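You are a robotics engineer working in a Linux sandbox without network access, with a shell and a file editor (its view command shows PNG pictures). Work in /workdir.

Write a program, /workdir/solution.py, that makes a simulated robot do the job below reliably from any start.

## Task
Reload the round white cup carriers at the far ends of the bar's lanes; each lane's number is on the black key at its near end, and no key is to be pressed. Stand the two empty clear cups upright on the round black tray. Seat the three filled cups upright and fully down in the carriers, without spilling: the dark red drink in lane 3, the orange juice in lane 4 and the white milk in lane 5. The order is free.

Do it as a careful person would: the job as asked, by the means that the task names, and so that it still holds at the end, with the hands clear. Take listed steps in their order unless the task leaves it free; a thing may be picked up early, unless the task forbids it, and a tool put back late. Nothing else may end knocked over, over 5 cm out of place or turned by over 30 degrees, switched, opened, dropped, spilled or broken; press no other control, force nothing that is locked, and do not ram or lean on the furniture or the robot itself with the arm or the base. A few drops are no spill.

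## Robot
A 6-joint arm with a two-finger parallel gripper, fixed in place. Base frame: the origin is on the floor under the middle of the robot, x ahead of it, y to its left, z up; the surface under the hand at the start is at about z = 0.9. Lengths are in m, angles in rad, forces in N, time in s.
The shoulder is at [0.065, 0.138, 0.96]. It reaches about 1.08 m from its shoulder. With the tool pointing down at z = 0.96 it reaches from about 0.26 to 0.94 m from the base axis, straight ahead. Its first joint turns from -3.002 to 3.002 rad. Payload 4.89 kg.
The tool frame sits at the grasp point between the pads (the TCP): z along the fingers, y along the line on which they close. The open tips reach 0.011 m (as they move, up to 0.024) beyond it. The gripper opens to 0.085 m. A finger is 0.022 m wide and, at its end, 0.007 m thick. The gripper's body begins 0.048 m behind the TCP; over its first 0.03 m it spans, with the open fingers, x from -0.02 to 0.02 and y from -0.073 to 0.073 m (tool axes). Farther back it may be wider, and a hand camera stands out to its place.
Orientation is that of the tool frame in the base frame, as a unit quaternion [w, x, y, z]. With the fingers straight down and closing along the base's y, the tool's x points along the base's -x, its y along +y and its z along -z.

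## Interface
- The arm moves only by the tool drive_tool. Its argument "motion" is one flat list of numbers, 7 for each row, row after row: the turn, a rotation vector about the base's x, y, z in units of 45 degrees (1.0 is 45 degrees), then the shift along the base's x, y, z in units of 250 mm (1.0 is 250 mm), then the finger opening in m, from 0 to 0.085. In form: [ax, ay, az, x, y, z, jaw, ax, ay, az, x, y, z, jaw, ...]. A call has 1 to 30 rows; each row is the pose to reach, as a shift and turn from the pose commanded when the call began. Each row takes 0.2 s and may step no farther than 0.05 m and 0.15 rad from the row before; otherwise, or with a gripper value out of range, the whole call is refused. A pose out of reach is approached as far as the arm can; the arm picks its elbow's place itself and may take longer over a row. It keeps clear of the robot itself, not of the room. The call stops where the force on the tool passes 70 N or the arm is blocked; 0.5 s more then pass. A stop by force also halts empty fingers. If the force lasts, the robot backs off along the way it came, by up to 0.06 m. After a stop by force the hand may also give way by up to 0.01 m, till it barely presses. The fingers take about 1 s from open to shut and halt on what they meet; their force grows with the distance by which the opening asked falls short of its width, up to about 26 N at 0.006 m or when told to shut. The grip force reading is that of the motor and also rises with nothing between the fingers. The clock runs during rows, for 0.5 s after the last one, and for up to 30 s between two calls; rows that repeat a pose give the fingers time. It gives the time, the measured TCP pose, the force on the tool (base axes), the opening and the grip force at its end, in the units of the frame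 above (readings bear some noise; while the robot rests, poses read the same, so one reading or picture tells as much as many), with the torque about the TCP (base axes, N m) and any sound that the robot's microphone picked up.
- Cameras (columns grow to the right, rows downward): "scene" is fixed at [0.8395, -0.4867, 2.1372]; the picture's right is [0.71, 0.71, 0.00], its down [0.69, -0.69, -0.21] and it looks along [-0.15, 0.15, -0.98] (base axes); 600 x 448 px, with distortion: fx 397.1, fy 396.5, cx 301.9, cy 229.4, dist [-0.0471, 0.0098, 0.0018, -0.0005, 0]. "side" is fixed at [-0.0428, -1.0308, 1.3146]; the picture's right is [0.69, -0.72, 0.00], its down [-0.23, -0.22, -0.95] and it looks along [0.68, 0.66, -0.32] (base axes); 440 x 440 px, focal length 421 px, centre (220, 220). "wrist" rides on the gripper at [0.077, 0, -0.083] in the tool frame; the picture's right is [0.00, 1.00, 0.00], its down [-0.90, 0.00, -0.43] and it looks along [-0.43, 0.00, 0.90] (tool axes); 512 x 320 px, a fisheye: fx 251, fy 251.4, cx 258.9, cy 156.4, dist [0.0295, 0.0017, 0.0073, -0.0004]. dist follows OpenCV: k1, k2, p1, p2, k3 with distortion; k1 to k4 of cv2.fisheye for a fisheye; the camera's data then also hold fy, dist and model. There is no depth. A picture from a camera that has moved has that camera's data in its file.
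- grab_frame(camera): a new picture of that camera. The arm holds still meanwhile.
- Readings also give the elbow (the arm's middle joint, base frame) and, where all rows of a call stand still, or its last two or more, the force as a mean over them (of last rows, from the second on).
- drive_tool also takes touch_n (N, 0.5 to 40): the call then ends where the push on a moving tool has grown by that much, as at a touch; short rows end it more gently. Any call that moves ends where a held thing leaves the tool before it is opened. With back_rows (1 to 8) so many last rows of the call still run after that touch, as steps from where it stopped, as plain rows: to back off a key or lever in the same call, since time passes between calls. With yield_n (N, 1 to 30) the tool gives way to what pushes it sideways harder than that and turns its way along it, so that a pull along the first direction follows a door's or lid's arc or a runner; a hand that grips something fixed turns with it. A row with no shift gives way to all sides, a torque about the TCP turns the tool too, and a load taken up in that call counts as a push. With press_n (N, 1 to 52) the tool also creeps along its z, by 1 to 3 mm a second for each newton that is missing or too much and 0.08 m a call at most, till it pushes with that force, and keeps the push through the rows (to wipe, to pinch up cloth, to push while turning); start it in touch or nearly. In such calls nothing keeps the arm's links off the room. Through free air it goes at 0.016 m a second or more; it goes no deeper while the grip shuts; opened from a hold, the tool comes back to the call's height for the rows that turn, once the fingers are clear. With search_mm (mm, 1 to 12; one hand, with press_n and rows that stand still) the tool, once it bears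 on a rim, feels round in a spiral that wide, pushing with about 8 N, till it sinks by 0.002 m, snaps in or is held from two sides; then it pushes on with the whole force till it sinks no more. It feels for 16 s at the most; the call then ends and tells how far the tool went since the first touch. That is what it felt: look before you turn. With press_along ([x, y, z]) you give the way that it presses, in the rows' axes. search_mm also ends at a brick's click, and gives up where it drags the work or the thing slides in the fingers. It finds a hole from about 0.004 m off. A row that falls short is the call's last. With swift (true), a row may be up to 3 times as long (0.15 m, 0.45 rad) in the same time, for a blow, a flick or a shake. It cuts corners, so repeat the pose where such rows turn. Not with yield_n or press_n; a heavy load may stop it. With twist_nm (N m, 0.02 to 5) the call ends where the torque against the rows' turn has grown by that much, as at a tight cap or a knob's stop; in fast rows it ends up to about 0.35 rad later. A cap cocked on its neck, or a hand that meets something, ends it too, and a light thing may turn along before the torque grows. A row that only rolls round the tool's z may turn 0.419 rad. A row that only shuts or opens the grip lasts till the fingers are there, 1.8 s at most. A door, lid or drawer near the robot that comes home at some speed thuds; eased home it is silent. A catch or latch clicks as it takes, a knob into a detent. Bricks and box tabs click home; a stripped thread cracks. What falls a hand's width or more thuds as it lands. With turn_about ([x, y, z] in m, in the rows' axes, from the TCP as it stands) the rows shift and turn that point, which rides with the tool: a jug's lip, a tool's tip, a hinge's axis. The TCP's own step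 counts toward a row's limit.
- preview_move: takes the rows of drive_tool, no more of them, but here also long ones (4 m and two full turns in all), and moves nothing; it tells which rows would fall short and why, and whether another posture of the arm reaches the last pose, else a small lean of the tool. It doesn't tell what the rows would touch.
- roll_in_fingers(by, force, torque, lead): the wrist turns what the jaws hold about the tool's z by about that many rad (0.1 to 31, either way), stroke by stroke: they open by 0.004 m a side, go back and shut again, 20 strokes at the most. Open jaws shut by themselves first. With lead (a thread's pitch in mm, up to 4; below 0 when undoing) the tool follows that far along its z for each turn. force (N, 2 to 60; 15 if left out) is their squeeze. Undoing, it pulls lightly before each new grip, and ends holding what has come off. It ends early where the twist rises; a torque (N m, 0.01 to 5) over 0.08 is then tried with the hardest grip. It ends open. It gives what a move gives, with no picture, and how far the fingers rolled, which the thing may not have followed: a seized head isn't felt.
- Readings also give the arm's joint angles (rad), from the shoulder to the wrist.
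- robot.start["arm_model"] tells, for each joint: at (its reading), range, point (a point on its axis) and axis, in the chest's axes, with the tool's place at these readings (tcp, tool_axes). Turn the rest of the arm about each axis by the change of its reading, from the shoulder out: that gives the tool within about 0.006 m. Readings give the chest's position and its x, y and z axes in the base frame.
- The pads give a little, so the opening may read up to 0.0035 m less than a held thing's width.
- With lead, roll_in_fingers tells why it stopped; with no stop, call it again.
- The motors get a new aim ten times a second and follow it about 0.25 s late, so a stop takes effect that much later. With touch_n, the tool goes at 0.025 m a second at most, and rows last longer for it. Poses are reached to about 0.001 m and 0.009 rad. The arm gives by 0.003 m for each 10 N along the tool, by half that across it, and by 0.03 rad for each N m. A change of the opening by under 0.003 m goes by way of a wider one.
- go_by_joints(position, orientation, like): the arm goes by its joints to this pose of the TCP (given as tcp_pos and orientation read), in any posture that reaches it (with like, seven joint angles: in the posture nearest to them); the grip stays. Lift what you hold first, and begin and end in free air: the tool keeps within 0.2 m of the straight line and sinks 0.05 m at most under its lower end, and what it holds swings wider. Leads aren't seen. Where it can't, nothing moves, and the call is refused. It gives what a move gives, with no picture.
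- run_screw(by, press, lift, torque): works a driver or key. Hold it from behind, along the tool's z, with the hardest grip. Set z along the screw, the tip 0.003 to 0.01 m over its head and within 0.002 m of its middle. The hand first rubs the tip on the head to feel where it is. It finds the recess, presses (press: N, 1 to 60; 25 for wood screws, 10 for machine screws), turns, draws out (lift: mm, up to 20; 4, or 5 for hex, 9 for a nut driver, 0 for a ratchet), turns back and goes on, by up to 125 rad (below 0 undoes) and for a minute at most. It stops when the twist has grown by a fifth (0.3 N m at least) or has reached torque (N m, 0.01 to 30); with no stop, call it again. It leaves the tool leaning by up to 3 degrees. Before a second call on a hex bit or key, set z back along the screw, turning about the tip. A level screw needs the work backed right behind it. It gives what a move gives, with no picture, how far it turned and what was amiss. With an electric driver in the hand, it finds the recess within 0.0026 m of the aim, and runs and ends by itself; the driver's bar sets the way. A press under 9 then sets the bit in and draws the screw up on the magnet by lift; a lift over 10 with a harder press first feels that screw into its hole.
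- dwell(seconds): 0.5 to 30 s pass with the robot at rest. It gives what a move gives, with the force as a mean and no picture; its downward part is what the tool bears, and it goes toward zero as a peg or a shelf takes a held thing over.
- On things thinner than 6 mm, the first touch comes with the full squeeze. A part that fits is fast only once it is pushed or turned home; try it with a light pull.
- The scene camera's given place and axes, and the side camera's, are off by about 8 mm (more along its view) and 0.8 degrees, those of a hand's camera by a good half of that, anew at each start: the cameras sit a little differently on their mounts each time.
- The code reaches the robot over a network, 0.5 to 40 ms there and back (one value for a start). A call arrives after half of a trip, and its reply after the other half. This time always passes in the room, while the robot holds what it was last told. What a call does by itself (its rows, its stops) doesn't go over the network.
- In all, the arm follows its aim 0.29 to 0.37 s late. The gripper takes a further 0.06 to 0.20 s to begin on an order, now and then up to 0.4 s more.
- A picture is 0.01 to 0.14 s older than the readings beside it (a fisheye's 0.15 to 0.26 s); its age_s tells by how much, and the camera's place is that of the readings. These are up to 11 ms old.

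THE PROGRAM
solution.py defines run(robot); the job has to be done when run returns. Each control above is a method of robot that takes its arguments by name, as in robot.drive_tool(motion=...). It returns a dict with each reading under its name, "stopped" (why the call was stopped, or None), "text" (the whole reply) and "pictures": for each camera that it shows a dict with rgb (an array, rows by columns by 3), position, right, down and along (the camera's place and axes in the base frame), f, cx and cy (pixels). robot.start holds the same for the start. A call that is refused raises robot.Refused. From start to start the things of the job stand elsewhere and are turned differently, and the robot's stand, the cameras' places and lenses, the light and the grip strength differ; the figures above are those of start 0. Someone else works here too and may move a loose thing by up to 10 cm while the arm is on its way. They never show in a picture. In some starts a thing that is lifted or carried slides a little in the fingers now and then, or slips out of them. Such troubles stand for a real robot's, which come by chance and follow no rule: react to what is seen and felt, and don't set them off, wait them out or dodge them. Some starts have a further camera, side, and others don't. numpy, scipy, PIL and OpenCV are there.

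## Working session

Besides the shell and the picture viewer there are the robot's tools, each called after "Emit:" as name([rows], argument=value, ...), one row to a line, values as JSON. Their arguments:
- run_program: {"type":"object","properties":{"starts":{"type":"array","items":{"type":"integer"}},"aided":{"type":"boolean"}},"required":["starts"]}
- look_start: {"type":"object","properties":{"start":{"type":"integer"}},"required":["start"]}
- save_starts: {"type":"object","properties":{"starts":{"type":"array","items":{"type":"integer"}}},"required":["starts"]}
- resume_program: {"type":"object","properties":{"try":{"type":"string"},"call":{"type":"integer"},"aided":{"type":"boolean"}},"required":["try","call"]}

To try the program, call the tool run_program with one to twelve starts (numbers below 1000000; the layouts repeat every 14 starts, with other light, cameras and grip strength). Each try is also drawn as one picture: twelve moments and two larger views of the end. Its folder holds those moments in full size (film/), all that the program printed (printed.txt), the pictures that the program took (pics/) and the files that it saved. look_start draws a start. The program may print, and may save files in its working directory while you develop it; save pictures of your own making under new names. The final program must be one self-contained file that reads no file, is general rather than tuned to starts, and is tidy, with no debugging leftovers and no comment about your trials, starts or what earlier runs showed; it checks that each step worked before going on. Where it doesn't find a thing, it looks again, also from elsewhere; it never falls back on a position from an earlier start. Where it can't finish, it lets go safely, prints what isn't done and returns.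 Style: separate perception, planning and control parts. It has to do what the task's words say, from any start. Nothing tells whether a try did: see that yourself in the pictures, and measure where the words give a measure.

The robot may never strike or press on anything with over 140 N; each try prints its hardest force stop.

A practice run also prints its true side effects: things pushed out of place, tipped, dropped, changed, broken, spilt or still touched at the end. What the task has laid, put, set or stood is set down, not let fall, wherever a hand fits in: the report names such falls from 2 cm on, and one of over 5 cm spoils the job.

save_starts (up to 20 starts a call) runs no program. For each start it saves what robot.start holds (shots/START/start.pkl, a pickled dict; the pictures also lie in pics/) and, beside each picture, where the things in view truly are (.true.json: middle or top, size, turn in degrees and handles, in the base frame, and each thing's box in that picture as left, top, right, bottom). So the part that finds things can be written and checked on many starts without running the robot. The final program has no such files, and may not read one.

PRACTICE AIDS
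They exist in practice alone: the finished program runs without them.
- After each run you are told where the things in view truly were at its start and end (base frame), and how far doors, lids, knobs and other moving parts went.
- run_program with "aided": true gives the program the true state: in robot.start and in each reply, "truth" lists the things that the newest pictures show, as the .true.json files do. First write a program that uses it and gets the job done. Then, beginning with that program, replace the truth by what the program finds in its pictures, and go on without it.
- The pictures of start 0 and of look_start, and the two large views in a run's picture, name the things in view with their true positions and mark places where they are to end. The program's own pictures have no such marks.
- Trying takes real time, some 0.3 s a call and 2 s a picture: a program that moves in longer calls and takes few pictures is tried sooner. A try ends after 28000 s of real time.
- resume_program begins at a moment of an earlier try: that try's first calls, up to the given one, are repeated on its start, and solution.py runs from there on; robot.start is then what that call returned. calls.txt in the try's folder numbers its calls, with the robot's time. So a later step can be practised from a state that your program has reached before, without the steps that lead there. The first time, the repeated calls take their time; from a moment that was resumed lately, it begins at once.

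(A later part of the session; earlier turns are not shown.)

```bash
cd /workdir && ls && cat dev/build.sh && wc -l src/*.py && ls runs | tail -30
```

```text
__pycache__
dev
pics
runs
shots
solution.py
src
start0
view
#!/bin/bash
cd /workdir
if [ "$1" = final ]; then cat src/*.py > solution.py; else cat src/*.py dev/tail.py > solution.py; fi
python3 -m py_compile solution.py && wc -l solution.py
   75 src/a_base.py
  218 src/b_view.py
  363 src/c_things.py
  323 src/e_plan.py
  132 src/f_hand.py
  411 src/g_job.py
 1522 total
033_start144
033_start145
033_start146
033_start147
033_start148
033_start149
033_start150
033_start151
034_start30
034_start31
034_start32
034_start33
034_start34
034_start35
034_start36
034_start37
034_start38
034_start39
034_start40
034_start41
035_start2
035_start9
036_start136
036_start19
036_start20
036_start26
036_start3
036_start31
036_start32
036_start4
```

```bash
cd /workdir && cat src/g_job.py
```

```text
# ------------------------------------------------------------------ the job

# Tours of high views: the TCP's distance from the base, bearing in degrees, height over the
# counter and the tool's tilt in degrees. Each further tour is made only if things are missing.
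TOURS = [
    [(0.42, 40, 0.3, 20), (0.72, 30, 0.27, 42), (0.72, 8, 0.27, 42), (0.72, -17, 0.27, 42),
     (0.72, -42, 0.27, 42), (0.42, -38, 0.3, 20), (0.42, 0, 0.3, 20)],
    [(0.4, 20, 0.22, 10), (0.55, 55, 0.22, 15), (0.82, 38, 0.2, 42), (0.85, 20, 0.2, 42), (0.85, -4, 0.2, 42),
     (0.85, -28, 0.2, 42), (0.78, -47, 0.25, 42), (0.58, -28, 0.25, 25), (0.4, -20, 0.22, 10)],
]
EMPTIES = ("first empty cup", "second empty cup")
ALL_CUPS = (*EMPTIES, *LANE_OF)


class Job:
    def __init__(self, robot):
        self.arm, self.world = Arm(robot.start), World()
        self.hand, self.plan = Hand(robot, self.arm), Planner(self.arm, self.world)
        self.done = set()
        self.held = None  # the cup's name, the cup as last seen in the fingers and the pose then

    # -- finding things

    def view_of(self, point, back=FAR_LOOK):
        pose = self.plan.look(point, back)
        if pose is None:
            raise Trouble("a place can't be looked at")
        self.hand.travel(pose)
        return self.hand.look()

    def tour(self, stops):
        """Pictures from these high poses; they also tell how the camera sits on its mount."""
        views = []
        for radius, bearing, height, tilt in stops:
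            place = at_height(self.arm.root + radius * heading(rad(bearing)), COUNTER_Z + height)
            self.hand.travel(Pose(place, rad(bearing), rad(tilt)))
            views.append(self.hand.look())
        self.hand.mount = find_mount([view.picture for view in views], views[-1].pose, self.hand.reading["gripper_width"])
        return [View(view.picture, view.pose, self.hand.mount) for view in views]

    def survey(self):
        """Finds the tray, the carriers and the cups, as far as they are not known."""
        world, views, ahead = self.world, [], self.arm.root + [0.55, 0, 0]
        for stops in TOURS:
            if world.tray is not None and len(world.seats) == len(LANE_OF) and len(world.cups) == len(ALL_CUPS):
                return
            views += self.tour(stops)
            if world.tray is None:
                world.tray = find_tray(views, ahead, 1.0)
            looked = list(world.seats.values())
            if len(world.seats) < len(LANE_OF):
                for lane, key in self.read_keys(key_row(views, ahead, 0.8)).items():
                    if lane in LANE_OF.values() and lane not in world.seats:
                        self.find_carrier(lane, carrier_spots(views, key, world.forward))
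            for spot in cup_spots(views, ahead, 0.95):
                known = [cup.foot for cup in world.cups.values()] + list(world.seats.values())
                if len(world.cups) < len(ALL_CUPS) and world.on_counter(spot) and all(gap(spot, p) > 0.07 for p in known):
                    with suppress(Trouble):
                        self.note_cups(self.view_of(spot), spot, 0.1)
            for seat in looked:
                if len(world.cups) < len(ALL_CUPS):
                    self.note_cups(self.view_of(seat, NEAR_LOOK - 0.02), seat, 0.03)
        if world.tray is None:
            raise Trouble("the tray was not found")
        for name in ALL_CUPS:
            if name not in world.cups:
                world.cups[name] = Cup(world.tray, drink=name if name in LANE_OF else None)
                with suppress(Trouble):
                    self.search(name)

    def read_keys(self, row):
        """Lane number to key. Also finds the lanes' direction and the counter's edge."""
        if len(row) < 2:
            return {}
        across = np.linalg.svd(row - np.mean(row, 0))[2][0]
        forward = np.cross(across, UP) * np.sign(np.cross(across, UP) @ (row[0] - self.arm.root))
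        readings = []
        for key in sorted(row, key=lambda key: gap(key, self.arm.root)):
            pose = self.plan.key_look(key)
            if pose is None or set(LANE_OF.values()) <= set(number_keys(readings, forward)):
                continue
            self.hand.travel(pose)
            view = self.hand.look()
            scores = digit_scores(view, key, forward)
            if max(scores.values()) > 0.72:
                readings.append((key, scores))
                if self.world.edge is None:
                    self.world.forward, self.world.edge = forward, counter_edge(view, key, forward)
                    self.arm.mind_edge(self.world.edge, forward)
        return number_keys(readings, forward)

    def find_carrier(self, lane, spots):
        for spot in spots:
            view = self.view_of(spot, NEAR_LOOK)
            seat, score = fit_carrier(view, spot, 0.02)
            if score > 0.25:
                self.world.seats[lane] = seat
                self.note_cups(view, seat, 0.03)
                return

    def note_cups(self, view, around, reach):
        """Adds the cups that this view shows round a place and that are not yet known."""
        cups = self.world.cups
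        for cup in upright_cups(view, around, reach, self.world.seats.values()):
            name = cup.drink or next((name for name in EMPTIES if name not in cups), None)
            if name and name not in cups and all(gap(cup.foot, other.foot) > 0.06 for other in cups.values()):
                cups[name] = cup

    def spot_again(self, name, view, expected=True):
        """Updates the named cup, and others that have moved, from a view. Tells whether the
        cup shows there upright."""
        world, seen = self.world, False
        cups, last = world.cups, world.grounded(world.cups[name])
        for cup in upright_cups(view, last.foot, SIGHT, world.seats.values(), [last] * expected):
            if expected and not (cup.drink or cup.seated) and gap(cup.foot, last.foot) < 0.01:
                cup = replace(cup, drink=last.drink)  # glare may hide the drink
            alike = [key for key in cups if cups[key].drink == cup.drink]
            key = min(alike, key=lambda key: gap(cups[key].foot, cup.foot), default=None)
            if key and (key == name or 0.015 < gap(cups[key].foot, cup.foot) < SIGHT) and not (seen and key == name):
                cups[key] = world.grounded(replace(cup, level=cups[key].level or cup.level))
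                seen |= key == name
        return seen

    def search(self, name):
        """Looks for a cup that is not where it was, first there and then ever farther off.
        One that is not found is forgotten, so that a new survey looks for it."""
        cups, last = self.world.cups, self.world.cups[name]
        for place in self.plan.search_places(last.point(LYING_MIDDLE)):
            pose = self.plan.look(place, FAR_LOOK + 0.03)
            if pose is None:
                continue
            self.hand.travel(pose)
            view = self.hand.look()
            lying = None if last.drink else lying_cup(view, place, SIGHT, self.world.tray)
            apart = lying and all(gap(lying.foot, cup.foot) > 0.03 for key, cup in cups.items() if key != name)
            cups[name] = lying if apart else replace(last, foot=place, axis=UP)
            if apart or self.spot_again(name, view, expected=False):
                return
        del cups[name]
        raise Trouble("it was not found again")

    def check_tray(self, view):
        """Follows the tray, and what stands on it, if it has been moved. Tells whether it has."""
        world = self.world
        tray = find_tray([view], world.tray, 0.16)
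        if tray is None or gap(tray, world.tray) < 0.015:
            return False
        for name, cup in world.cups.items():
            if world.on_tray(cup):
                world.cups[name] = replace(cup, foot=cup.foot + tray - world.tray)
        world.tray = tray
        return True

    def check_goal(self, name):
        """Looks at where the named cup is to go, with the hand still free."""
        world, drink = self.world, self.world.cups[name].drink
        if not drink:
            self.check_tray(self.view_of(world.tray, FAR_LOOK + 0.05))
            return
        lane = LANE_OF[drink]
        view = self.view_of(world.seats[lane], NEAR_LOOK)
        seat, score = fit_carrier(view, world.seats[lane], 0.015)
        if score < 0.25 or upright_cups(view, seat, 0.03, [seat]):
            self.note_cups(view, seat, 0.03)
            raise Trouble(f"the carrier of lane {lane} is not seen to be free")
        world.seats[lane] = seat

    def check_cup(self, name):
        """Looks at a cup that has been set down. It is done only if it is seen in its place."""
        view = self.view_of(self.world.cups[name].foot)
        if name in EMPTIES:
            self.check_tray(view)
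        self.done.discard(name)
        if self.spot_again(name, view) and self.world.in_place(self.world.cups[name]):
            self.done.add(name)

    # -- handling cups

    def refit(self, cup, reach):
        """The cup as a new picture shows it, near where it was; None if it doesn't show there."""
        views = [self.hand.look()]
        if cup.lying:
            seen, score = fit_lying(views, cup, reach / 2)
        else:
            seen, _ = fit_cup(views, cup, reach, 0.004)
            if cup.lean > rad(3):
                seen, _ = fit_leaning(views, seen, [0])
            score = sureness(views[0], seen)
        return seen if score > CUP_CLEAR else None

    def close_in(self, name, grasp):
        """From the far look into the grasp, checking the cup on the way; then grips it.
        Tells whether the cup was where it should be."""
        hand, cup = self.hand, self.world.cups[name]
        hand.move(grasp.backed(NEAR_LOOK))
        seen = self.refit(cup, 0.009)
        if seen:
            self.world.cups[name] = seen = self.world.grounded(seen)
            grasp, cup = grasp.shifted(seen.point(GRIP_HEIGHT) - cup.point(GRIP_HEIGHT)), seen
            seen = None if hand.move(grasp, touch=4) else cup if cup.lying else self.refit(cup, 0.006)
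        if not seen:
            hand.move(grasp.backed(NEAR_LOOK + 0.02))
            return False
        grasp = grasp.shifted(seen.point(GRIP_HEIGHT) - cup.point(GRIP_HEIGHT))
        if np.linalg.norm(grasp.p - hand.pose.p) > 0.0015:
            hand.move(grasp)
        self.held = (name, seen, hand.pose)
        hand.grip()
        return True

    def pick_upright(self, name, goal):
        """Takes the named cup where it is now seen to stand. Tells whether it is held."""
        cups = self.world.cups
        for _ in range(3):
            room, grasp = self.plan.transfer(name, goal)
            if room < SCANT:
                raise Trouble("there is no room to take it")
            self.hand.travel(grasp.backed(FAR_LOOK))
            before = dict(cups)
            if not self.spot_again(name, self.hand.look()):
                self.search(name)
                return False
            if all(gap(before[key].foot, cup.foot) < 0.015 for key, cup in cups.items()):
                return self.close_in(name, grasp_pose(cups[name], grasp.azimuth, grasp.tilt))
        return False

    def right_cup(self, name):
        """Stands the named fallen cup up on the tray, or else first lays it down more handily."""
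        hand, cups = self.hand, self.world.cups
        room, grasp, righting = self.plan.fallen_grasp(name)
        if room < SCANT:
            raise Trouble("it lies out of reach")
        before, hover = cups[name], self.arm.raised(grasp.backed(NEAR_LOOK + 0.04), COUNTER_Z)
        hand.travel(hover)
        cups[name], score = fit_lying([hand.look()], before, 0.009)
        shift = cups[name].point(GRIP_HEIGHT) - before.point(GRIP_HEIGHT)
        if score < CUP_CLEAR:
            self.search(name)
        elif np.linalg.norm(shift) < 0.01 and cups[name].axis @ before.axis > np.cos(0.1):
            if self.close_in(name, grasp.shifted(shift)):
                self.set_down() if righting else self.lay_down()

    def lay_down(self):
        """Lays the held cup on the tray so that it can be stood up from there."""
        hand, (name, cup, pose) = self.hand, self.held
        room, down = self.plan.laying(name, cup, pose)
        if room < SCANT:
            raise Trouble("there is no room to turn it round")
        hand.move(hand.pose.shifted(0.03 * UP), 0.01)
        hand.travel(down.shifted(0.03 * UP))
        hand.move(down.shifted(0.012 * UP))
        hand.lower(0.018)
        self.world.cups[name], self.held = cup.carried(pose, hand.pose), None
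        hand.release()
        hand.move(hand.pose.backed(NEAR_LOOK))
        self.search(name)

    def cup_in_hand(self):
        """Sees how the cup now sits in the fingers: it may have slid and pitched."""
        name, cup, pose = self.held
        view, cup, dent = self.hand.look(), cup.carried(pose, self.hand.pose), self.hand.dent
        best = CUP_CLEAR
        for reach in (0.006, 0.016):
            if best < 0.42:
                shifted, _ = fit_cup([view], cup, reach, reach + 0.002, dent)
                seen, score = fit_leaning([view], shifted, rad([-14, -7, 0, 7, 14]), dent=dent)
                if score > best:
                    best, self.held = score, (name, seen, view.pose)
        return view

    def placing(self, goal=None):
        """The goal, if none is given the held cup's best one, and the pose that stands it there."""
        name, cup, pose = self.held
        goals = [goal] if goal is not None else self.plan.tray_spots(name)
        room, best = self.plan.choose((room, (goal, down)) for goal in goals
                                      for room, down in [self.plan.placing(name, cup, pose, goal)])
        if room < SCANT:
            raise Trouble("there is no room to set it down")
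        return best

    def set_down(self, goal=None):
        """Carries the held cup to the goal or else the tray, stands it there and lets go."""
        hand = self.hand
        hand.move(hand.pose.shifted(0.02 * UP), 0.01)
        spot, down = self.placing(goal)
        turns = down.tilt - hand.pose.tilt, self.arm.unwound(down).azimuth - hand.pose.azimuth
        if gap(down.p, hand.pose.p) > 0.03 or np.abs(turns).max() > 0.25:
            hand.travel(self.arm.raised(down, CARRY_Z))
            view = self.cup_in_hand()
            if goal is None and self.check_tray(view):
                spot, down = self.placing()
                hand.travel(self.arm.raised(down, CARRY_Z))
        for _ in range(3):
            if self.touch_down(spot):
                self.let_go()
                return
            hand.move(hand.pose.shifted(0.015 * UP), 0.005)
        raise Trouble("it would not stand in its place")

    def touch_down(self, spot):
        """Steadies the held cup upright over the spot and lowers it till it touches. Tells
        whether it is then seen to stand there and not, say, on a carrier's lip."""
        hand = self.hand
        down = self.placing(spot)[1]
        for height in (0.035, 0.018, 0.018, 0.018):
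            hand.move(self.arm.raised(down, down.p[2] + height))
            self.cup_in_hand()
            down = self.placing(spot)[1]
            if height < 0.02 and abs(down.tilt - hand.pose.tilt) < rad(2) and gap(down.p, hand.pose.p) < 0.003:
                break
        hand.move(down.shifted(0.012 * UP))
        hand.lower(0.022)
        self.cup_in_hand()
        name, cup, pose = self.held
        return self.world.stands(cup.carried(pose, hand.pose), spot)

    def let_go(self):
        """Opens, backs off and notes how the cup stands."""
        hand, (name, cup, pose) = self.hand, self.held
        cup = cup.carried(pose, hand.pose)
        cup = self.world.cups[name] = replace(cup, foot=cup.point(GRIP_HEIGHT) - GRIP_HEIGHT * UP, axis=UP)
        hand.release()
        self.held, views = None, [hand.look()]
        for back in (NEAR_LOOK, FAR_LOOK - NEAR_LOOK):
            hand.move(hand.pose.backed(back))
            views.insert(0, hand.look())
        cup, _ = fit_cup(views, cup, 0.012, 0.008)
        seen, _ = fit_leaning(views[-1:], cup, [0])
        score = cup_score(views, seen)
        if score < CUP_CLEAR or not self.world.in_place(seen):
            seen, score = fit_leaning(views, cup, rad([-12, 0, 12, 24]), rad([-12, 0, 12]))
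        if score < CUP_CLEAR:
            self.check_cup(name)
            return
        self.world.cups[name] = seen if seen.lean > rad(6) else replace(seen, foot=seen.point(0.07) - 0.07 * UP, axis=UP)
        if self.world.in_place(seen):
            self.done.add(name)

    def put_back(self):
        """Frees the hand after a mishap; a held cup goes back to where it was taken from."""
        hand = self.hand
        if hand.holding:
            cup = self.world.cups[self.held[0]]
            with suppress(Trouble):
                self.lay_down() if cup.lying else self.set_down(cup.foot)
        with suppress(Trouble):
            if hand.holding:
                hand.lower(hand.pose.p[2] - COUNTER_Z - 0.03)
        with suppress(Trouble):
            hand.release()
            if hand.pose.p[2] < CARRY_Z - 0.04:
                hand.move(hand.pose.backed(NEAR_LOOK))

    def shift_cup(self, name):
        """One try at bringing the named cup to its place."""
        cup = self.world.cups[name]
        try:
            if cup.lying:
                self.right_cup(name)
                return
            if gap(cup.foot, self.plan.goal(name)) > 0.03:
                self.check_goal(name)
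            goal = self.plan.goal(name)
            if goal is not None and self.pick_upright(name, goal):
                self.set_down(goal if cup.drink else None)
        except Dropped as trouble:
            print(f"{name}: {trouble}")
            self.world.cups[name] = replace(cup, foot=at_height(self.hand.pose.p, COUNTER_Z), axis=UP)
            self.put_back()
            self.search(name)

    def make_room(self):
        """Has cups on the tray that crowd a fallen one stood elsewhere."""
        cups = self.world.cups
        for fallen in [cup for cup in cups.values() if cup.lying]:
            self.done -= {name for name in EMPTIES if name in cups and gap(cups[name].foot, fallen.point(GRIP_HEIGHT)) < 0.14}

    def work(self):
        tries = dict.fromkeys(ALL_CUPS, 0)
        for _ in range(3):
            self.survey()
            while name := self.plan.next_cup([name for name in self.world.cups if name not in self.done and tries[name] < 10]):
                tries[name] += 1
                try:
                    self.shift_cup(name)
                except Trouble as trouble:
                    if self.hand.blocks > 2:
                        raise
                    print(f"{name}: {trouble}")
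                    tries[name] += 2
                    self.put_back()
            for name in sorted(self.done, key=lambda name: -self.arm.bearing(self.world.cups[name].foot)):
                self.check_cup(name)
            if len(self.done) == len(ALL_CUPS):
                return
            self.make_room()


def run(robot):
    job = Job(robot)
    try:
        job.work()
    except Trouble as trouble:
        print(f"Stopped: {trouble}")
        job.put_back()
    if job.hand.cracked:
        print("A cup was heard to crack.")
    left = [name for name in ALL_CUPS if name not in job.done]
    print("Not done: " + ", ".join(left) if left else "All cups are in place.")
```

```bash
cd /workdir && sed -n 90,112p runs/034_start32/calls.txt | cut -c1-170; cat runs/034_start32/printed.txt | head -20
```

```text
90 202.8 s grab_frame
91 206.9 s drive_tool
92 206.9 s grab_frame
93 208.8 s drive_tool
94 210.3 s drive_tool
95 212.0 s drive_tool
96 214.1 s drive_tool
97 216.7 s drive_tool
98 220.6 s drive_tool
99 223.4 s drive_tool
100 225.1 s drive_tool
101 227.5 s drive_tool
102 227.5 s grab_frame
103 234.0 s drive_tool
104 234.1 s grab_frame
105 240.8 s drive_tool
106 240.9 s grab_frame
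107 247.7 s drive_tool
108 247.8 s grab_frame
109 254.4 s drive_tool
110 254.4 s grab_frame
111 260.7 s drive_tool
112 260.7 s grab_frame
first empty cup: a cup slipped out of the fingers
first empty cup: it was not found again
Not done: first empty cup
```

Emit:
resume_program(try="034_start32", call=101)

```text
start 32: the program ran to its end; ended at 1327 s after 482 calls; force stops 0; side effects: none; picture: runs/037_start32/film.png
truly, at the start (base frame, m): plastic cup middle [1.005, 0.22, 0.937], turned -90.0 degrees; round tray middle [0.49, -0.573, 0.912], turned 77.0 degrees; plastic cup middle [1.012, -0.05, 0.937], turned -90.0 degrees; cup of red drink middle [0.553, -0.277, 0.941], turned 33.0 degrees; third lane cup seat top [0.995, 0.476, 0.896], turned -90.0 degrees; plastic cup middle [0.912, -0.528, 0.941], turned 16.0 degrees; fourth lane cup seat top [1.005, 0.22, 0.896], turned -90.0 degrees; plastic cup middle [0.943, -0.409, 0.941], turned 14.0 degrees; fifth lane cup seat top [1.012, -0.05, 0.896], turned -90.0 degrees; fifth lane key middle [0.345, -0.135, 0.904], slid to -0.0 (shut 0.0, open 0.003); bar power switch middle [0.308, -0.41, 0.756], turned to 90.0 degrees (shut 0.0, open 90.0)
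truly, at the end (base frame, m): plastic cup middle [0.424, -0.588, 0.945], turned -161.0 degrees; round tray middle [0.49, -0.573, 0.912], turned 77.0 degrees; plastic cup middle [0.528, -0.498, 0.945], turned 121.0 degrees; cup of red drink middle [0.995, 0.475, 0.937], turned 88.0 degrees; third lane cup seat top [0.995, 0.476, 0.896], turned -90.0 degrees; plastic cup middle [1.005, 0.22, 0.937], turned 108.0 degrees; fourth lane cup seat top [1.005, 0.22, 0.896], turned -90.0 degrees; plastic cup middle [1.011, -0.048, 0.937], turned 8.0 degrees; fifth lane cup seat top [1.012, -0.05, 0.896], turned -90.0 degrees; fifth lane key middle [0.345, -0.135, 0.904], slid to -0.0 (shut 0.0, open 0.003)
truly, parts that move: fifth lane key slides from 0 (shut) to 3 (open) mm: -0 at the start, -0 to -0 on the way, -0 at the end; bar power switch turns from 0 (shut) to 90 (open) degrees: 90 at the start, 90 to 90 on the way, 90 at the end; fourth lane key slides from 0 (shut) to 3 (open) mm: -0 at the start, -0 to -0 on the way, -0 at the end; third lane key slides from 0 (shut) to 3 (open) mm: -0 at the start, -0 to -0 on the way, -0 at the end; third cup carrier slides from 0 (shut) to 591 (open) mm: 0 at the start, 0 to 0 on the way, 0 at the end; fourth cup carrier slides from 0 (shut) to 599 (open) mm: 0 at the start, 0 to 0 on the way, 0 at the end; fifth cup carrier slides from 0 (shut) to 605 (open) mm: 0 at the start, 0 to 0 on the way, 0 at the end; second lane key slides from 0 (shut) to 3 (open) mm: -0 at the start, -0 to -0 on the way, -0 at the end
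second empty cup: a cup slipped out of the fingers
Not done: red drink
```

```bash
cd /workdir && ls runs/037_start32 && ls runs/037_start32/pics | wc -l && wc runs/037_start32/*.txt && head -c 5000 runs/037_start32/trace.txt; cat dev/tail.py
```

```text
calls.txt
film
film.png
log.pkl
moves.txt
pics
printed.txt
solution.py
trace.txt
344
  583  2332 13402 runs/037_start32/calls.txt
  310  5362 37929 runs/037_start32/moves.txt
    2    14    71 runs/037_start32/printed.txt
  150  1707 10397 runs/037_start32/trace.txt
 1045  9415 61799 total
254.5 7 find_mount tour [-0.0032 -0.0021  0.0058 -0.0014]
254.5 7 find_tray survey [ 0.4948 -0.5648  0.904 ]
263.6 8 key [ 0.35  -0.132  0.907] [(0.87, 5), (0.82, 6)]
263.6 8 counter_edge read_keys [ 0.3038 -0.1321  0.9   ]
271.3 9 key [0.342 0.158 0.907] [(0.86, 4), (0.8, 8)]
278.7 10 key [0.344 0.438 0.907] [(0.9, 3), (0.8, 2)]
292.1 11 fit_carrier find_carrier [ 1.0113 -0.0499  0.896 ] 0.76
292.1 11 note_cups [0.08] 
300.3 12 fit_carrier find_carrier [1.0034 0.22   0.896 ] 0.62
300.3 12 note_cups [0.21] None [1.0053 0.2204 0.8941] lean 0.0@0
308.3 13 fit_carrier find_carrier [0.9933 0.4759 0.896 ] 0.13
314.6 14 fit_carrier find_carrier [0.9842 0.5399 0.896 ] 0.05
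321.3 15 fit_carrier find_carrier [1.0688 0.4952 0.896 ] 0.00
331.4 16 note_cups [0.33, 0.02, 0.02] red drink [0.9932 0.473  0.9   ] lean 0.0@0
337.8 17 note_cups [0.44, 0.13, 0.11] milk [ 0.9437 -0.4085  0.8993] lean 0.0@0
340.4 18 note_cups [0.38, 0.14] orange juice [ 0.913  -0.5276  0.8996] lean 0.0@0
345.8 19 note_cups [0.38, 0.08, 0.02] None [1.0043 0.2202 0.8956] lean 0.0@0
350.0 20 note_cups [0.07, 0.05, 0.04] 
355.4 21 note_cups [0.0, 0.1, 0.03, 0.03] 
360.8 22 note_cups [0.08, 0.07, 0.02] 
363.6 23 note_cups [0.09, 0.05, 0.03] 
373.1 24 note_cups [0.43, 0.03] red drink [0.9921 0.4739 0.8983] lean 0.0@0
377.5 25 note_cups [0.0, 0.05] 
408.1 34 find_mount tour [-0.0039 -0.0018  0.0059 -0.0012]
418.0 35 key [ 0.35  -0.132  0.907] [(0.88, 5), (0.83, 6)]
425.6 36 key [0.344 0.154 0.907] [(0.86, 4), (0.79, 8)]
433.2 37 key [0.344 0.438 0.907] [(0.9, 3), (0.81, 8)]
444.1 38 fit_carrier find_carrier [0.9932 0.4749 0.896 ] 0.14
450.4 39 fit_carrier find_carrier [0.9404 0.4615 0.896 ] 0.02
468.8 40 note_cups [0.37, 0.08, 0.02] None [1.0042 0.2201 0.8943] lean 0.0@0
473.7 41 note_cups [0.46, 0.56, 0.09] orange juice [ 0.9131 -0.5286  0.8981] lean 0.0@0 | milk [ 0.9442 -0.4088  0.8982] lean 0.0@0
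480.7 42 note_cups [] 
483.8 43 note_cups [0.07, 0.01] 
487.1 44 note_cups [0.39, 0.04, 0.02] red drink [0.9923 0.4738 0.898 ] lean 0.0@0
494.0 45 note_cups [0.05] 
501.5 46 note_cups [0.17] None [1.0042 0.2198 0.8955] lean 0.0@0
512.3 47 lying [0.06, 0.08, 0.09, 0.04, 0.09, 0.09, 0.08, 0.08] None
512.3 47 spot_again [0.07, 0.08, 0.08, 0.04] 
517.4 48 lying [0.07, 0.06, 0.06, 0.07, 0.06, 0.08, 0.04, 0.05] None
517.4 48 spot_again [0.04, 0.09, 0.04, 0.05] 
523.5 49 lying [0.09, 0.09, 0.09, 0.08, 0.06, 0.07, 0.09, 0.08] None
523.5 49 spot_again [0.1, 0.07, 0.09, 0.04] 
530.2 50 lying [0.07, 0.08, 0.07, 0.05, 0.08, 0.08, 0.06, 0.07] None
530.2 50 spot_again [0.07, 0.05, 0.06] 
536.1 51 lying [0.07, 0.04, 0.06, 0.06, 0.05, 0.06, 0.06, 0.06] None
536.1 51 spot_again [0.07, 0.03, 0.02, 0.04] 
541.6 52 lying [0.09, 0.06, 0.08, 0.07, 0.09, 0.06, 0.07, 0.07] None
541.6 52 spot_again [0.06, 0.04, 0.07, 0.04] 
547.4 53 lying [0.05, 0.06, 0.04, 0.06, 0.06, 0.05, 0.04, 0.04] None
547.4 53 spot_again [0.08, 0.03] 
553.9 54 lying [0.07, 0.06, 0.06, 0.08, 0.05, 0.05, 0.06, 0.03] None
553.9 54 spot_again [0.06, 0.05, 0.02, 0.07] 
560.7 55 lying [0.07, 0.06, 0.06, 0.07, 0.08, 0.06, 0.07, 0.09] None
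560.7 55 spot_again [0.06, 0.08] 
567.2 56 lying [0.03, 0.01, 0.01, 0.01, 0.02, 0.02, 0.02, 0.02] None
567.2 56 spot_again [] 
573.3 57 lying [0.23, 0.23, 0.09, 0.09, 0.08, 0.08, 0.08, 0.06] ('None [ 0.8472 -0.4066  0.9275] lean 82.3@-47', -47)
578.6 58 find_tray check_tray [ 0.4948 -0.5698  0.904 ]
588.7 59 spot_again [0.19, 0.19, 0.09, 0.04, 0.05] None [1.0037 0.2195 0.896 ] lean 0.0@0
592.3 60 refit None [1.0031 0.2193 0.896 ] lean 0.0@0 s 0.20
596.5 61 refit None [1.0043 0.2193 0.8947] lean 0.0@0 s 0.45
615.8 62 cup_in_hand None [ 0.4277 -0.5886  1.0071] lean 1.3@-159 s 0.81 dent 0.052
615.8 62 find_tray check_tray [ 0.5048 -0.5698  0.904 ]
620.0 63 cup_in_hand None [ 0.4224 -0.59    0.9388] lean 1.7@35 s 1.02 dent 0.052
624.0 64 cup_in_hand None [ 0.4235 -0.5895  0.9214] lean 0.4@82 s 1.04 dent 0.052
629.7 65 cup_in_hand None [ 0.4238 -0.5888  0.9038] lean 0.1@70 s 1.17 dent 0.052
638.4 68 let_go None [ 0.4244 -0.5884  0.9037] lean 0.4@-164 s 1.32
651.9 69 fit_carrier check_goal [1.0034 0.2195 0.896 ] 0.74
651.9 69 check_goal [0.05] 
672.5 70 spot_again [0.57, 0.58, 0.15, 0.09] orange juice [ 0.9148 -0.5322  0.8921] lean 0.0@0
676.1 71 refit orange juice [ 0.9128 -0.5284  0.899 ] lean 0.0@0 s 0.72
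680.2 72 refit orange juice [ 0.9123 -0.5285  0.8995] lean 0.0@0 s 0.58
709.5 73 cup_in_hand orange juice [0.9986 0.2165 1.0093] lean 13.2@25 s 0.63 dent 0.065
714.2 74 cup_in_hand orange juice [1.003  0.2201 0.9299] lean 1.2@177 s 0.51 dent 0.065
717.9 75 cup_in_hand orange juice [1.0027 0.2184 0.9143] lean 1.1@67 s 0.47 dent 0.065
723.3 76 cup_in_hand orange juice [1.003  0.2199 0.9012] lean 0.5@-99 s 0.42 dent 0.065
729.0 77 cup_in_hand orange juice [1.0056 0.221  0.9288] lean 2.1@-134 s 0.30 dent 0.065
729.0 77 cup_in_hand orange juice [1.0056 0.221  0.9288] lean 2.1@-134 s 0.30 dent 0.065
736.5 78 cup_in_hand orange juice [1.0019 0.2192 0.9159] lean 1.6@46 s 0.47 dent 0.065
74

import pickle as _pickle, traceback as _tb, time as _time
_run=run; _LOG=[]; _F=open('trace.txt','w'); _M=open('moves.txt','w'); _S={}
def _pos(t): return np.array(t.get('centre',t.get('top')))
def _say(*a): print(_S.get('t'),len(_LOG),*a,file=_F,flush=True)
def _tag():
    st=[f.name for f in _tb.extract_stack()]
    return '/'.join(n for n in st[st.index('work')+1:] if n not in('shift_cup','drive','drive_tool','grab_frame','look','_tag')) if 'work' in st else 'x'
class _Rec:
    def __init__(s,r): s.r=r; s.start=r.start; s.Refused=r.Refused; s.last=r.start; _S['T']=r.start.get('truth'); s.n=0
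    def drive_tool(s,**k):
        s.last=d=s.r.drive_tool(**k); _S['t']=d['time']; s.n+=1; p=Pose.from_reading(d)
        print(s.n,d['time'],_tag(),len(k['motion'])//7,d['tcp_pos'],np.degrees([p.azimuth,p.tilt,p.lean]).round(),'jaw',round(k['motion'][-1],4),d['gripper_width'],d['grip_force'],d['force'],(d['stopped'] or '')[:50],file=_M,flush=True)
        x=[l for l in d['text'].split('\n') if 'leant' in l or 'hear' in l or 'reach' in l or 'sound' in l]
        if (d['stopped'] and 'as was asked' not in d['stopped']) or x: _say('STOP call',s.n,(d['stopped'] or '')[:50],x,d['tcp_pos'],d['force'],d['grip_force'])
        return d
    def grab_frame(s,**k):
        d=s.r.grab_frame(**k); _S['T']=d.get('truth'); s.n+=1
        _LOG.append((_tag(),k['camera'],d,s.last)); return d
    def __getattr__(s,n): return getattr(s.r,n)
def _cup(c):
    T=[t for t in _S['T'] or [] if t['name'] in('plastic cup','cup of red drink')]; e=''
    if T:
        t=min(T,key=lambda t:gap(_pos(t),c.point(.041))); e=f" err {((c.point(.041)-_pos(t))*1e3).round(1)} true tilt {t['tilt']}"
    return f"{c.drink} {c.foot.round(4)} lean {np.degrees(c.lean):.1f}@{np.degrees(np.arctan2(c.axis[1],c.axis[0])):.0f}"+e
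def _wrap(name):
    f=globals()[name]
    def g(*a,**k):
        if name=='upright_cups': _S['sc']=[]
        r=f(*a,**k); who=_tb.extract_stack()[-2].name
        if name in('fit_cup','fit_lying','fit_leaning'):
            if name=='fit_cup' and who in('fit_leaning','cup_in_hand','let_go'): pass
            elif who in('upright_cups','lying_cup','<listcomp>'): _S.setdefault('sc',[]).append(round(float(r[1]),2))
            else: _say(who,_cup(r[0]),'s %.2f'%r[1],*(['dent %.3f'%k['dent']] if k else []))
        elif name=='upright_cups': _say(who,_S['sc'][1::2],' | '.join(map(_cup,r))); _S['sc']=[]
        elif name=='lying_cup': _say('lying',_S.get('sc'),r and (_cup(r),round(float(np.degrees(np.arctan2(r.axis[1],r.axis[0])))))); _S['sc']=[]
        elif name=='digit_scores': _say('key',a[1].round(3),sorted([(round(float(v),2),d) for d,v in r.items()])[:-3:-1])
        elif name=='fit_carrier': _say(name,who,r[0],'%.2f'%r[1])
        else: _say(name,who,r)
        return r
    globals()[name]=g
for _n in('fit_cup','fit_leaning','fit_lying','upright_cups','fit_carrier','find_tray','counter_edge','find_mount','digit_scores','lying_cup'): _wrap(_n)
def run(robot):
    np.set_printoptions(precision=4,suppress=True,linewidth=200); t0=_time.time(); c0=_time.process_time()
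    try: _run(_Rec(robot))
    finally:
        _say('END real %.0f cpu %.0f'%(_time.time()-t0,_time.process_time()-c0)); _pickle.dump((robot.start,_LOG),open('log.pkl','wb'))
```

View /workdir/runs/037_start32/film.png

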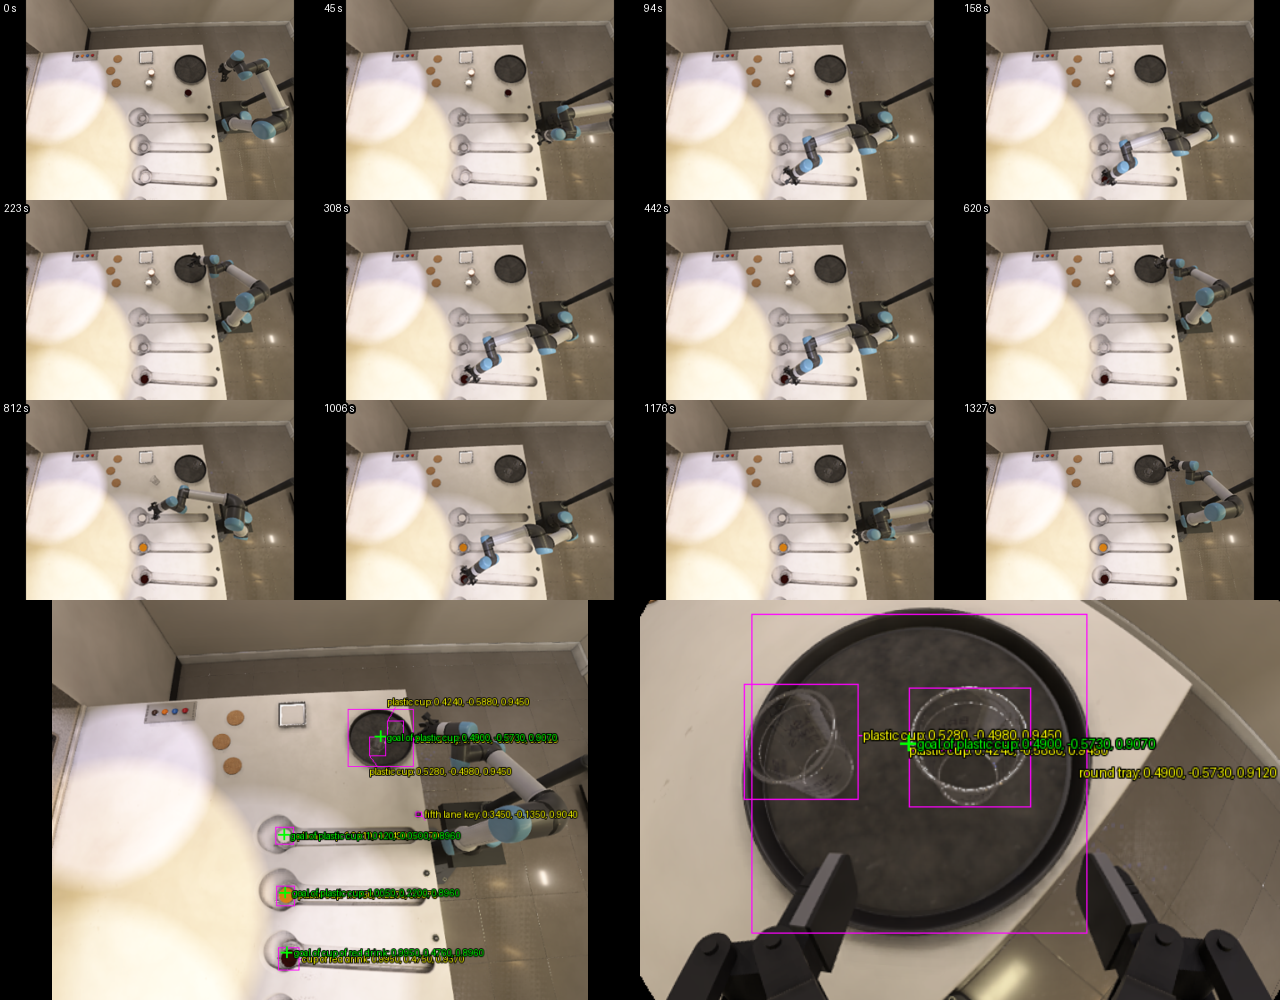

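```bash
cd /workdir && tail -n +73 runs/037_start32/trace.txt | cut -c1-170
```

```text
709.5 73 cup_in_hand orange juice [0.9986 0.2165 1.0093] lean 13.2@25 s 0.63 dent 0.065
714.2 74 cup_in_hand orange juice [1.003  0.2201 0.9299] lean 1.2@177 s 0.51 dent 0.065
717.9 75 cup_in_hand orange juice [1.0027 0.2184 0.9143] lean 1.1@67 s 0.47 dent 0.065
723.3 76 cup_in_hand orange juice [1.003  0.2199 0.9012] lean 0.5@-99 s 0.42 dent 0.065
729.0 77 cup_in_hand orange juice [1.0056 0.221  0.9288] lean 2.1@-134 s 0.30 dent 0.065
729.0 77 cup_in_hand orange juice [1.0056 0.221  0.9288] lean 2.1@-134 s 0.30 dent 0.065
736.5 78 cup_in_hand orange juice [1.0019 0.2192 0.9159] lean 1.6@46 s 0.47 dent 0.065
741.9 79 cup_in_hand orange juice [1.0035 0.2186 0.898 ] lean 0.3@59 s 0.40 dent 0.065
741.9 79 cup_in_hand orange juice [1.0035 0.2186 0.898 ] lean 0.3@59 s 0.40 dent 0.065
754.4 82 let_go orange juice [1.0055 0.2202 0.895 ] lean 1.1@-139 s 0.32
763.3 83 fit_carrier check_goal [ 1.0107 -0.0499  0.896 ] 0.75
763.3 83 check_goal [0.09] 
769.7 84 spot_again [0.4, 0.4, 0.1, 0.04] milk [ 0.942  -0.409   0.8988] lean 0.0@0
773.1 85 refit milk [ 0.9432 -0.4096  0.8976] lean 0.0@0 s 0.47
777.4 86 refit milk [ 0.9424 -0.4098  0.9   ] lean 0.0@0 s 0.72
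789.2 87 cup_in_hand milk [ 1.0115 -0.0499  1.0049] lean 1.1@-172 s 0.68 dent 0.053
793.2 88 cup_in_hand milk [ 1.0101 -0.0516  0.9309] lean 1.8@39 s 0.61 dent 0.048
796.9 89 cup_in_hand milk [ 1.0117 -0.0507  0.9143] lean 0.5@152 s 0.62 dent 0.048
802.8 90 cup_in_hand milk [ 1.0066 -0.0505  0.8947] lean 3.5@30 s 0.56 dent 0.048
811.9 93 let_go milk [ 1.0101 -0.0486  0.8951] lean 0.3@86 s 0.56
835.2 94 right_cup None [ 0.8494 -0.4079  0.926 ] lean 82.6@-47 s 0.39
837.8 95 refit None [ 0.8478 -0.4076  0.93  ] lean 84.4@-47 s 0.44
862.3 95 STOP call 271 stopped in row 15: the held thing left the tool; t ['heard: thud'] [0.5812, -0.5386, 1.0957] [0.4, 0.2, 0.7] 0.0
877.8 96 lying [0.08, 0.08, 0.09, 0.08, 0.08, 0.1, 0.09, 0.08] None
877.8 96 spot_again [0.95, 0.05, 0.08, 0.03] None [ 0.5028 -0.5046  0.9024] lean 0.0@0
885.8 97 spot_again [0.76, 0.76, 0.78, 0.07, 0.11] None [ 0.4249 -0.5896  0.9017] lean 0.0@0 | None [ 0.5043 -0.5059  0.9014] lean 0.0@0
889.2 98 refit None [ 0.5022 -0.5042  0.904 ] lean 0.0@0 s 1.04
893.3 99 refit None [ 0.5021 -0.5048  0.903 ] lean 0.0@0 s 1.15
901.0 100 cup_in_hand None [ 0.5294 -0.4962  0.9384] lean 1.2@-128 s 0.59 dent 0.058
904.6 101 cup_in_hand None [ 0.529  -0.4982  0.9225] lean 0.1@121 s 0.53 dent 0.058
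910.5 102 cup_in_hand None [ 0.5285 -0.498   0.9035] lean 0.5@-8 s 0.49 dent 0.058
918.6 105 let_go None [ 0.5284 -0.4978  0.9031] lean 0.3@-105 s 1.12
926.3 106 spot_again [0.28, 0.28, 0.07, 0.03, 0.0] orange juice [1.0046 0.22   0.8958] lean 0.0@0
930.1 107 spot_again [0.34, 0.34, 0.03, 0.04, 0.02] milk [ 1.0095 -0.0473  0.8969] lean 0.0@0
936.4 108 find_tray check_tray [ 0.4948 -0.5698  0.904 ]
936.4 108 spot_again [1.01, 1.02, 0.74, 0.07, 0.06] None [ 0.5292 -0.4977  0.9025] lean 0.0@0 | None [ 0.4251 -0.5875  0.9034] lean 0.0@0
939.4 109 find_tray check_tray [ 0.4898 -0.5648  0.904 ]
939.4 109 spot_again [1.05, 1.04, 0.71, 0.11, 0.06] None [ 0.4249 -0.5882  0.904 ] lean 0.0@0 | None [ 0.5306 -0.4974  0.9025] lean 0.0@0
967.3 116 find_mount tour [-0.0036 -0.0018  0.0064 -0.0025]
976.4 117 key [ 0.35  -0.132  0.907] [(0.87, 5), (0.83, 6)]
984.1 118 key [0.342 0.158 0.907] [(0.86, 4), (0.79, 8)]
991.5 119 key [0.346 0.438 0.907] [(0.9, 3), (0.8, 8)]
1001.6 120 fit_carrier find_carrier [0.9938 0.4754 0.896 ] 0.17
1007.7 121 fit_carrier find_carrier [1.0737 0.4889 0.896 ] 0.00
1047.6 130 find_mount tour [-0.0041 -0.0016  0.0062 -0.0032]
1059.2 131 key [ 0.35  -0.132  0.907] [(0.88, 5), (0.83, 6)]
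1066.8 132 key [0.344 0.156 0.907] [(0.87, 4), (0.8, 8)]
1074.4 133 key [0.346 0.438 0.907] [(0.91, 3), (0.81, 8)]
1085.4 134 fit_carrier find_carrier [0.9934 0.475  0.896 ] 0.13
1091.7 135 fit_carrier find_carrier [0.9349 0.4989 0.896 ] 0.01
1098.1 136 fit_carrier find_carrier [0.9433 0.4597 0.896 ] 0.02
1119.0 137 spot_again [0.24, 0.25, 0.03, 0.08, 0.04] orange juice [1.0043 0.2199 0.8955] lean 0.0@0
1122.7 138 spot_again [0.33, 0.33, 0.06, 0.02, 0.04] milk [ 1.01   -0.0481  0.8958] lean 0.0@0
1128.7 139 find_tray check_tray [ 0.4948 -0.5698  0.904 ]
1128.7 139 spot_again [1.06, 1.05, 0.75, 0.06, 0.11] None [ 0.5287 -0.4978  0.9036] lean 0.0@0 | None [ 0.4241 -0.588   0.9026] lean 0.0@0
1131.7 140 find_tray check_tray [ 0.4848 -0.5748  0.904 ]
1131.7 140 spot_again [1.09, 1.09, 0.67, 0.04, 0.04] None [ 0.4245 -0.5883  0.9038] lean 0.0@0 | None [ 0.5312 -0.4977  0.9008] lean 0.0@0
1160.0 147 find_mount tour [-0.0033 -0.0019  0.0062 -0.0021]
1168.3 148 key [ 0.35  -0.132  0.907] [(0.88, 5), (0.82, 6)]
1176.0 149 key [0.342 0.158 0.907] [(0.86, 4), (0.79, 8)]
1183.4 150 key [0.346 0.436 0.907] [(0.9, 3), (0.81, 8)]
1193.5 151 fit_carrier find_carrier [0.9933 0.4755 0.896 ] 0.14
1199.6 152 fit_carrier find_carrier [1.0734 0.492  0.896 ] 0.00
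1205.4 153 fit_carrier find_carrier [0.9762 0.5519 0.896 ] 0.03
1244.6 162 find_mount tour [-0.0036 -0.0017  0.0063 -0.0017]
1254.7 163 key [ 0.35  -0.132  0.907] [(0.86, 5), (0.79, 6)]
1262.4 164 key [0.344 0.154 0.907] [(0.85, 4), (0.79, 8)]
1270.0 165 key [0.344 0.438 0.907] [(0.9, 3), (0.8, 8)]
1281.3 166 fit_carrier find_carrier [0.9935 0.4752 0.896 ] 0.13
1287.7 167 fit_carrier find_carrier [0.94   0.4607 0.896 ] 0.02
1294.2 168 fit_carrier find_carrier [0.9408 0.5026 0.896 ] 0.01
1315.1 169 spot_again [0.26, 0.26, 0.02, 0.06, 0.0] orange juice [1.0061 0.2206 0.8944] lean 0.0@0
1318.6 170 spot_again [0.37, 0.37, 0.05, 0.05, 0.09] milk [ 1.0103 -0.0478  0.8953] lean 0.0@0
1324.6 171 find_tray check_tray [ 0.4948 -0.5698  0.904 ]
1324.6 171 spot_again [1.04, 1.03, 0.73, 0.04, 0.06] None [ 0.5288 -0.4975  0.9035] lean 0.0@0 | None [ 0.4244 -0.5887  0.9018] lean 0.0@0
1327.4 172 find_tray check_tray [ 0.4898 -0.5748  0.904 ]
1327.4 172 spot_again [1.05, 0.99, 0.71, 0.1, 0.05] None [ 0.4249 -0.5886  0.904 ] lean 0.0@0 | None [ 0.531  -0.4978  0.9017] lean 0.0@0
1327.4 172 END real 1604 cpu 246
```

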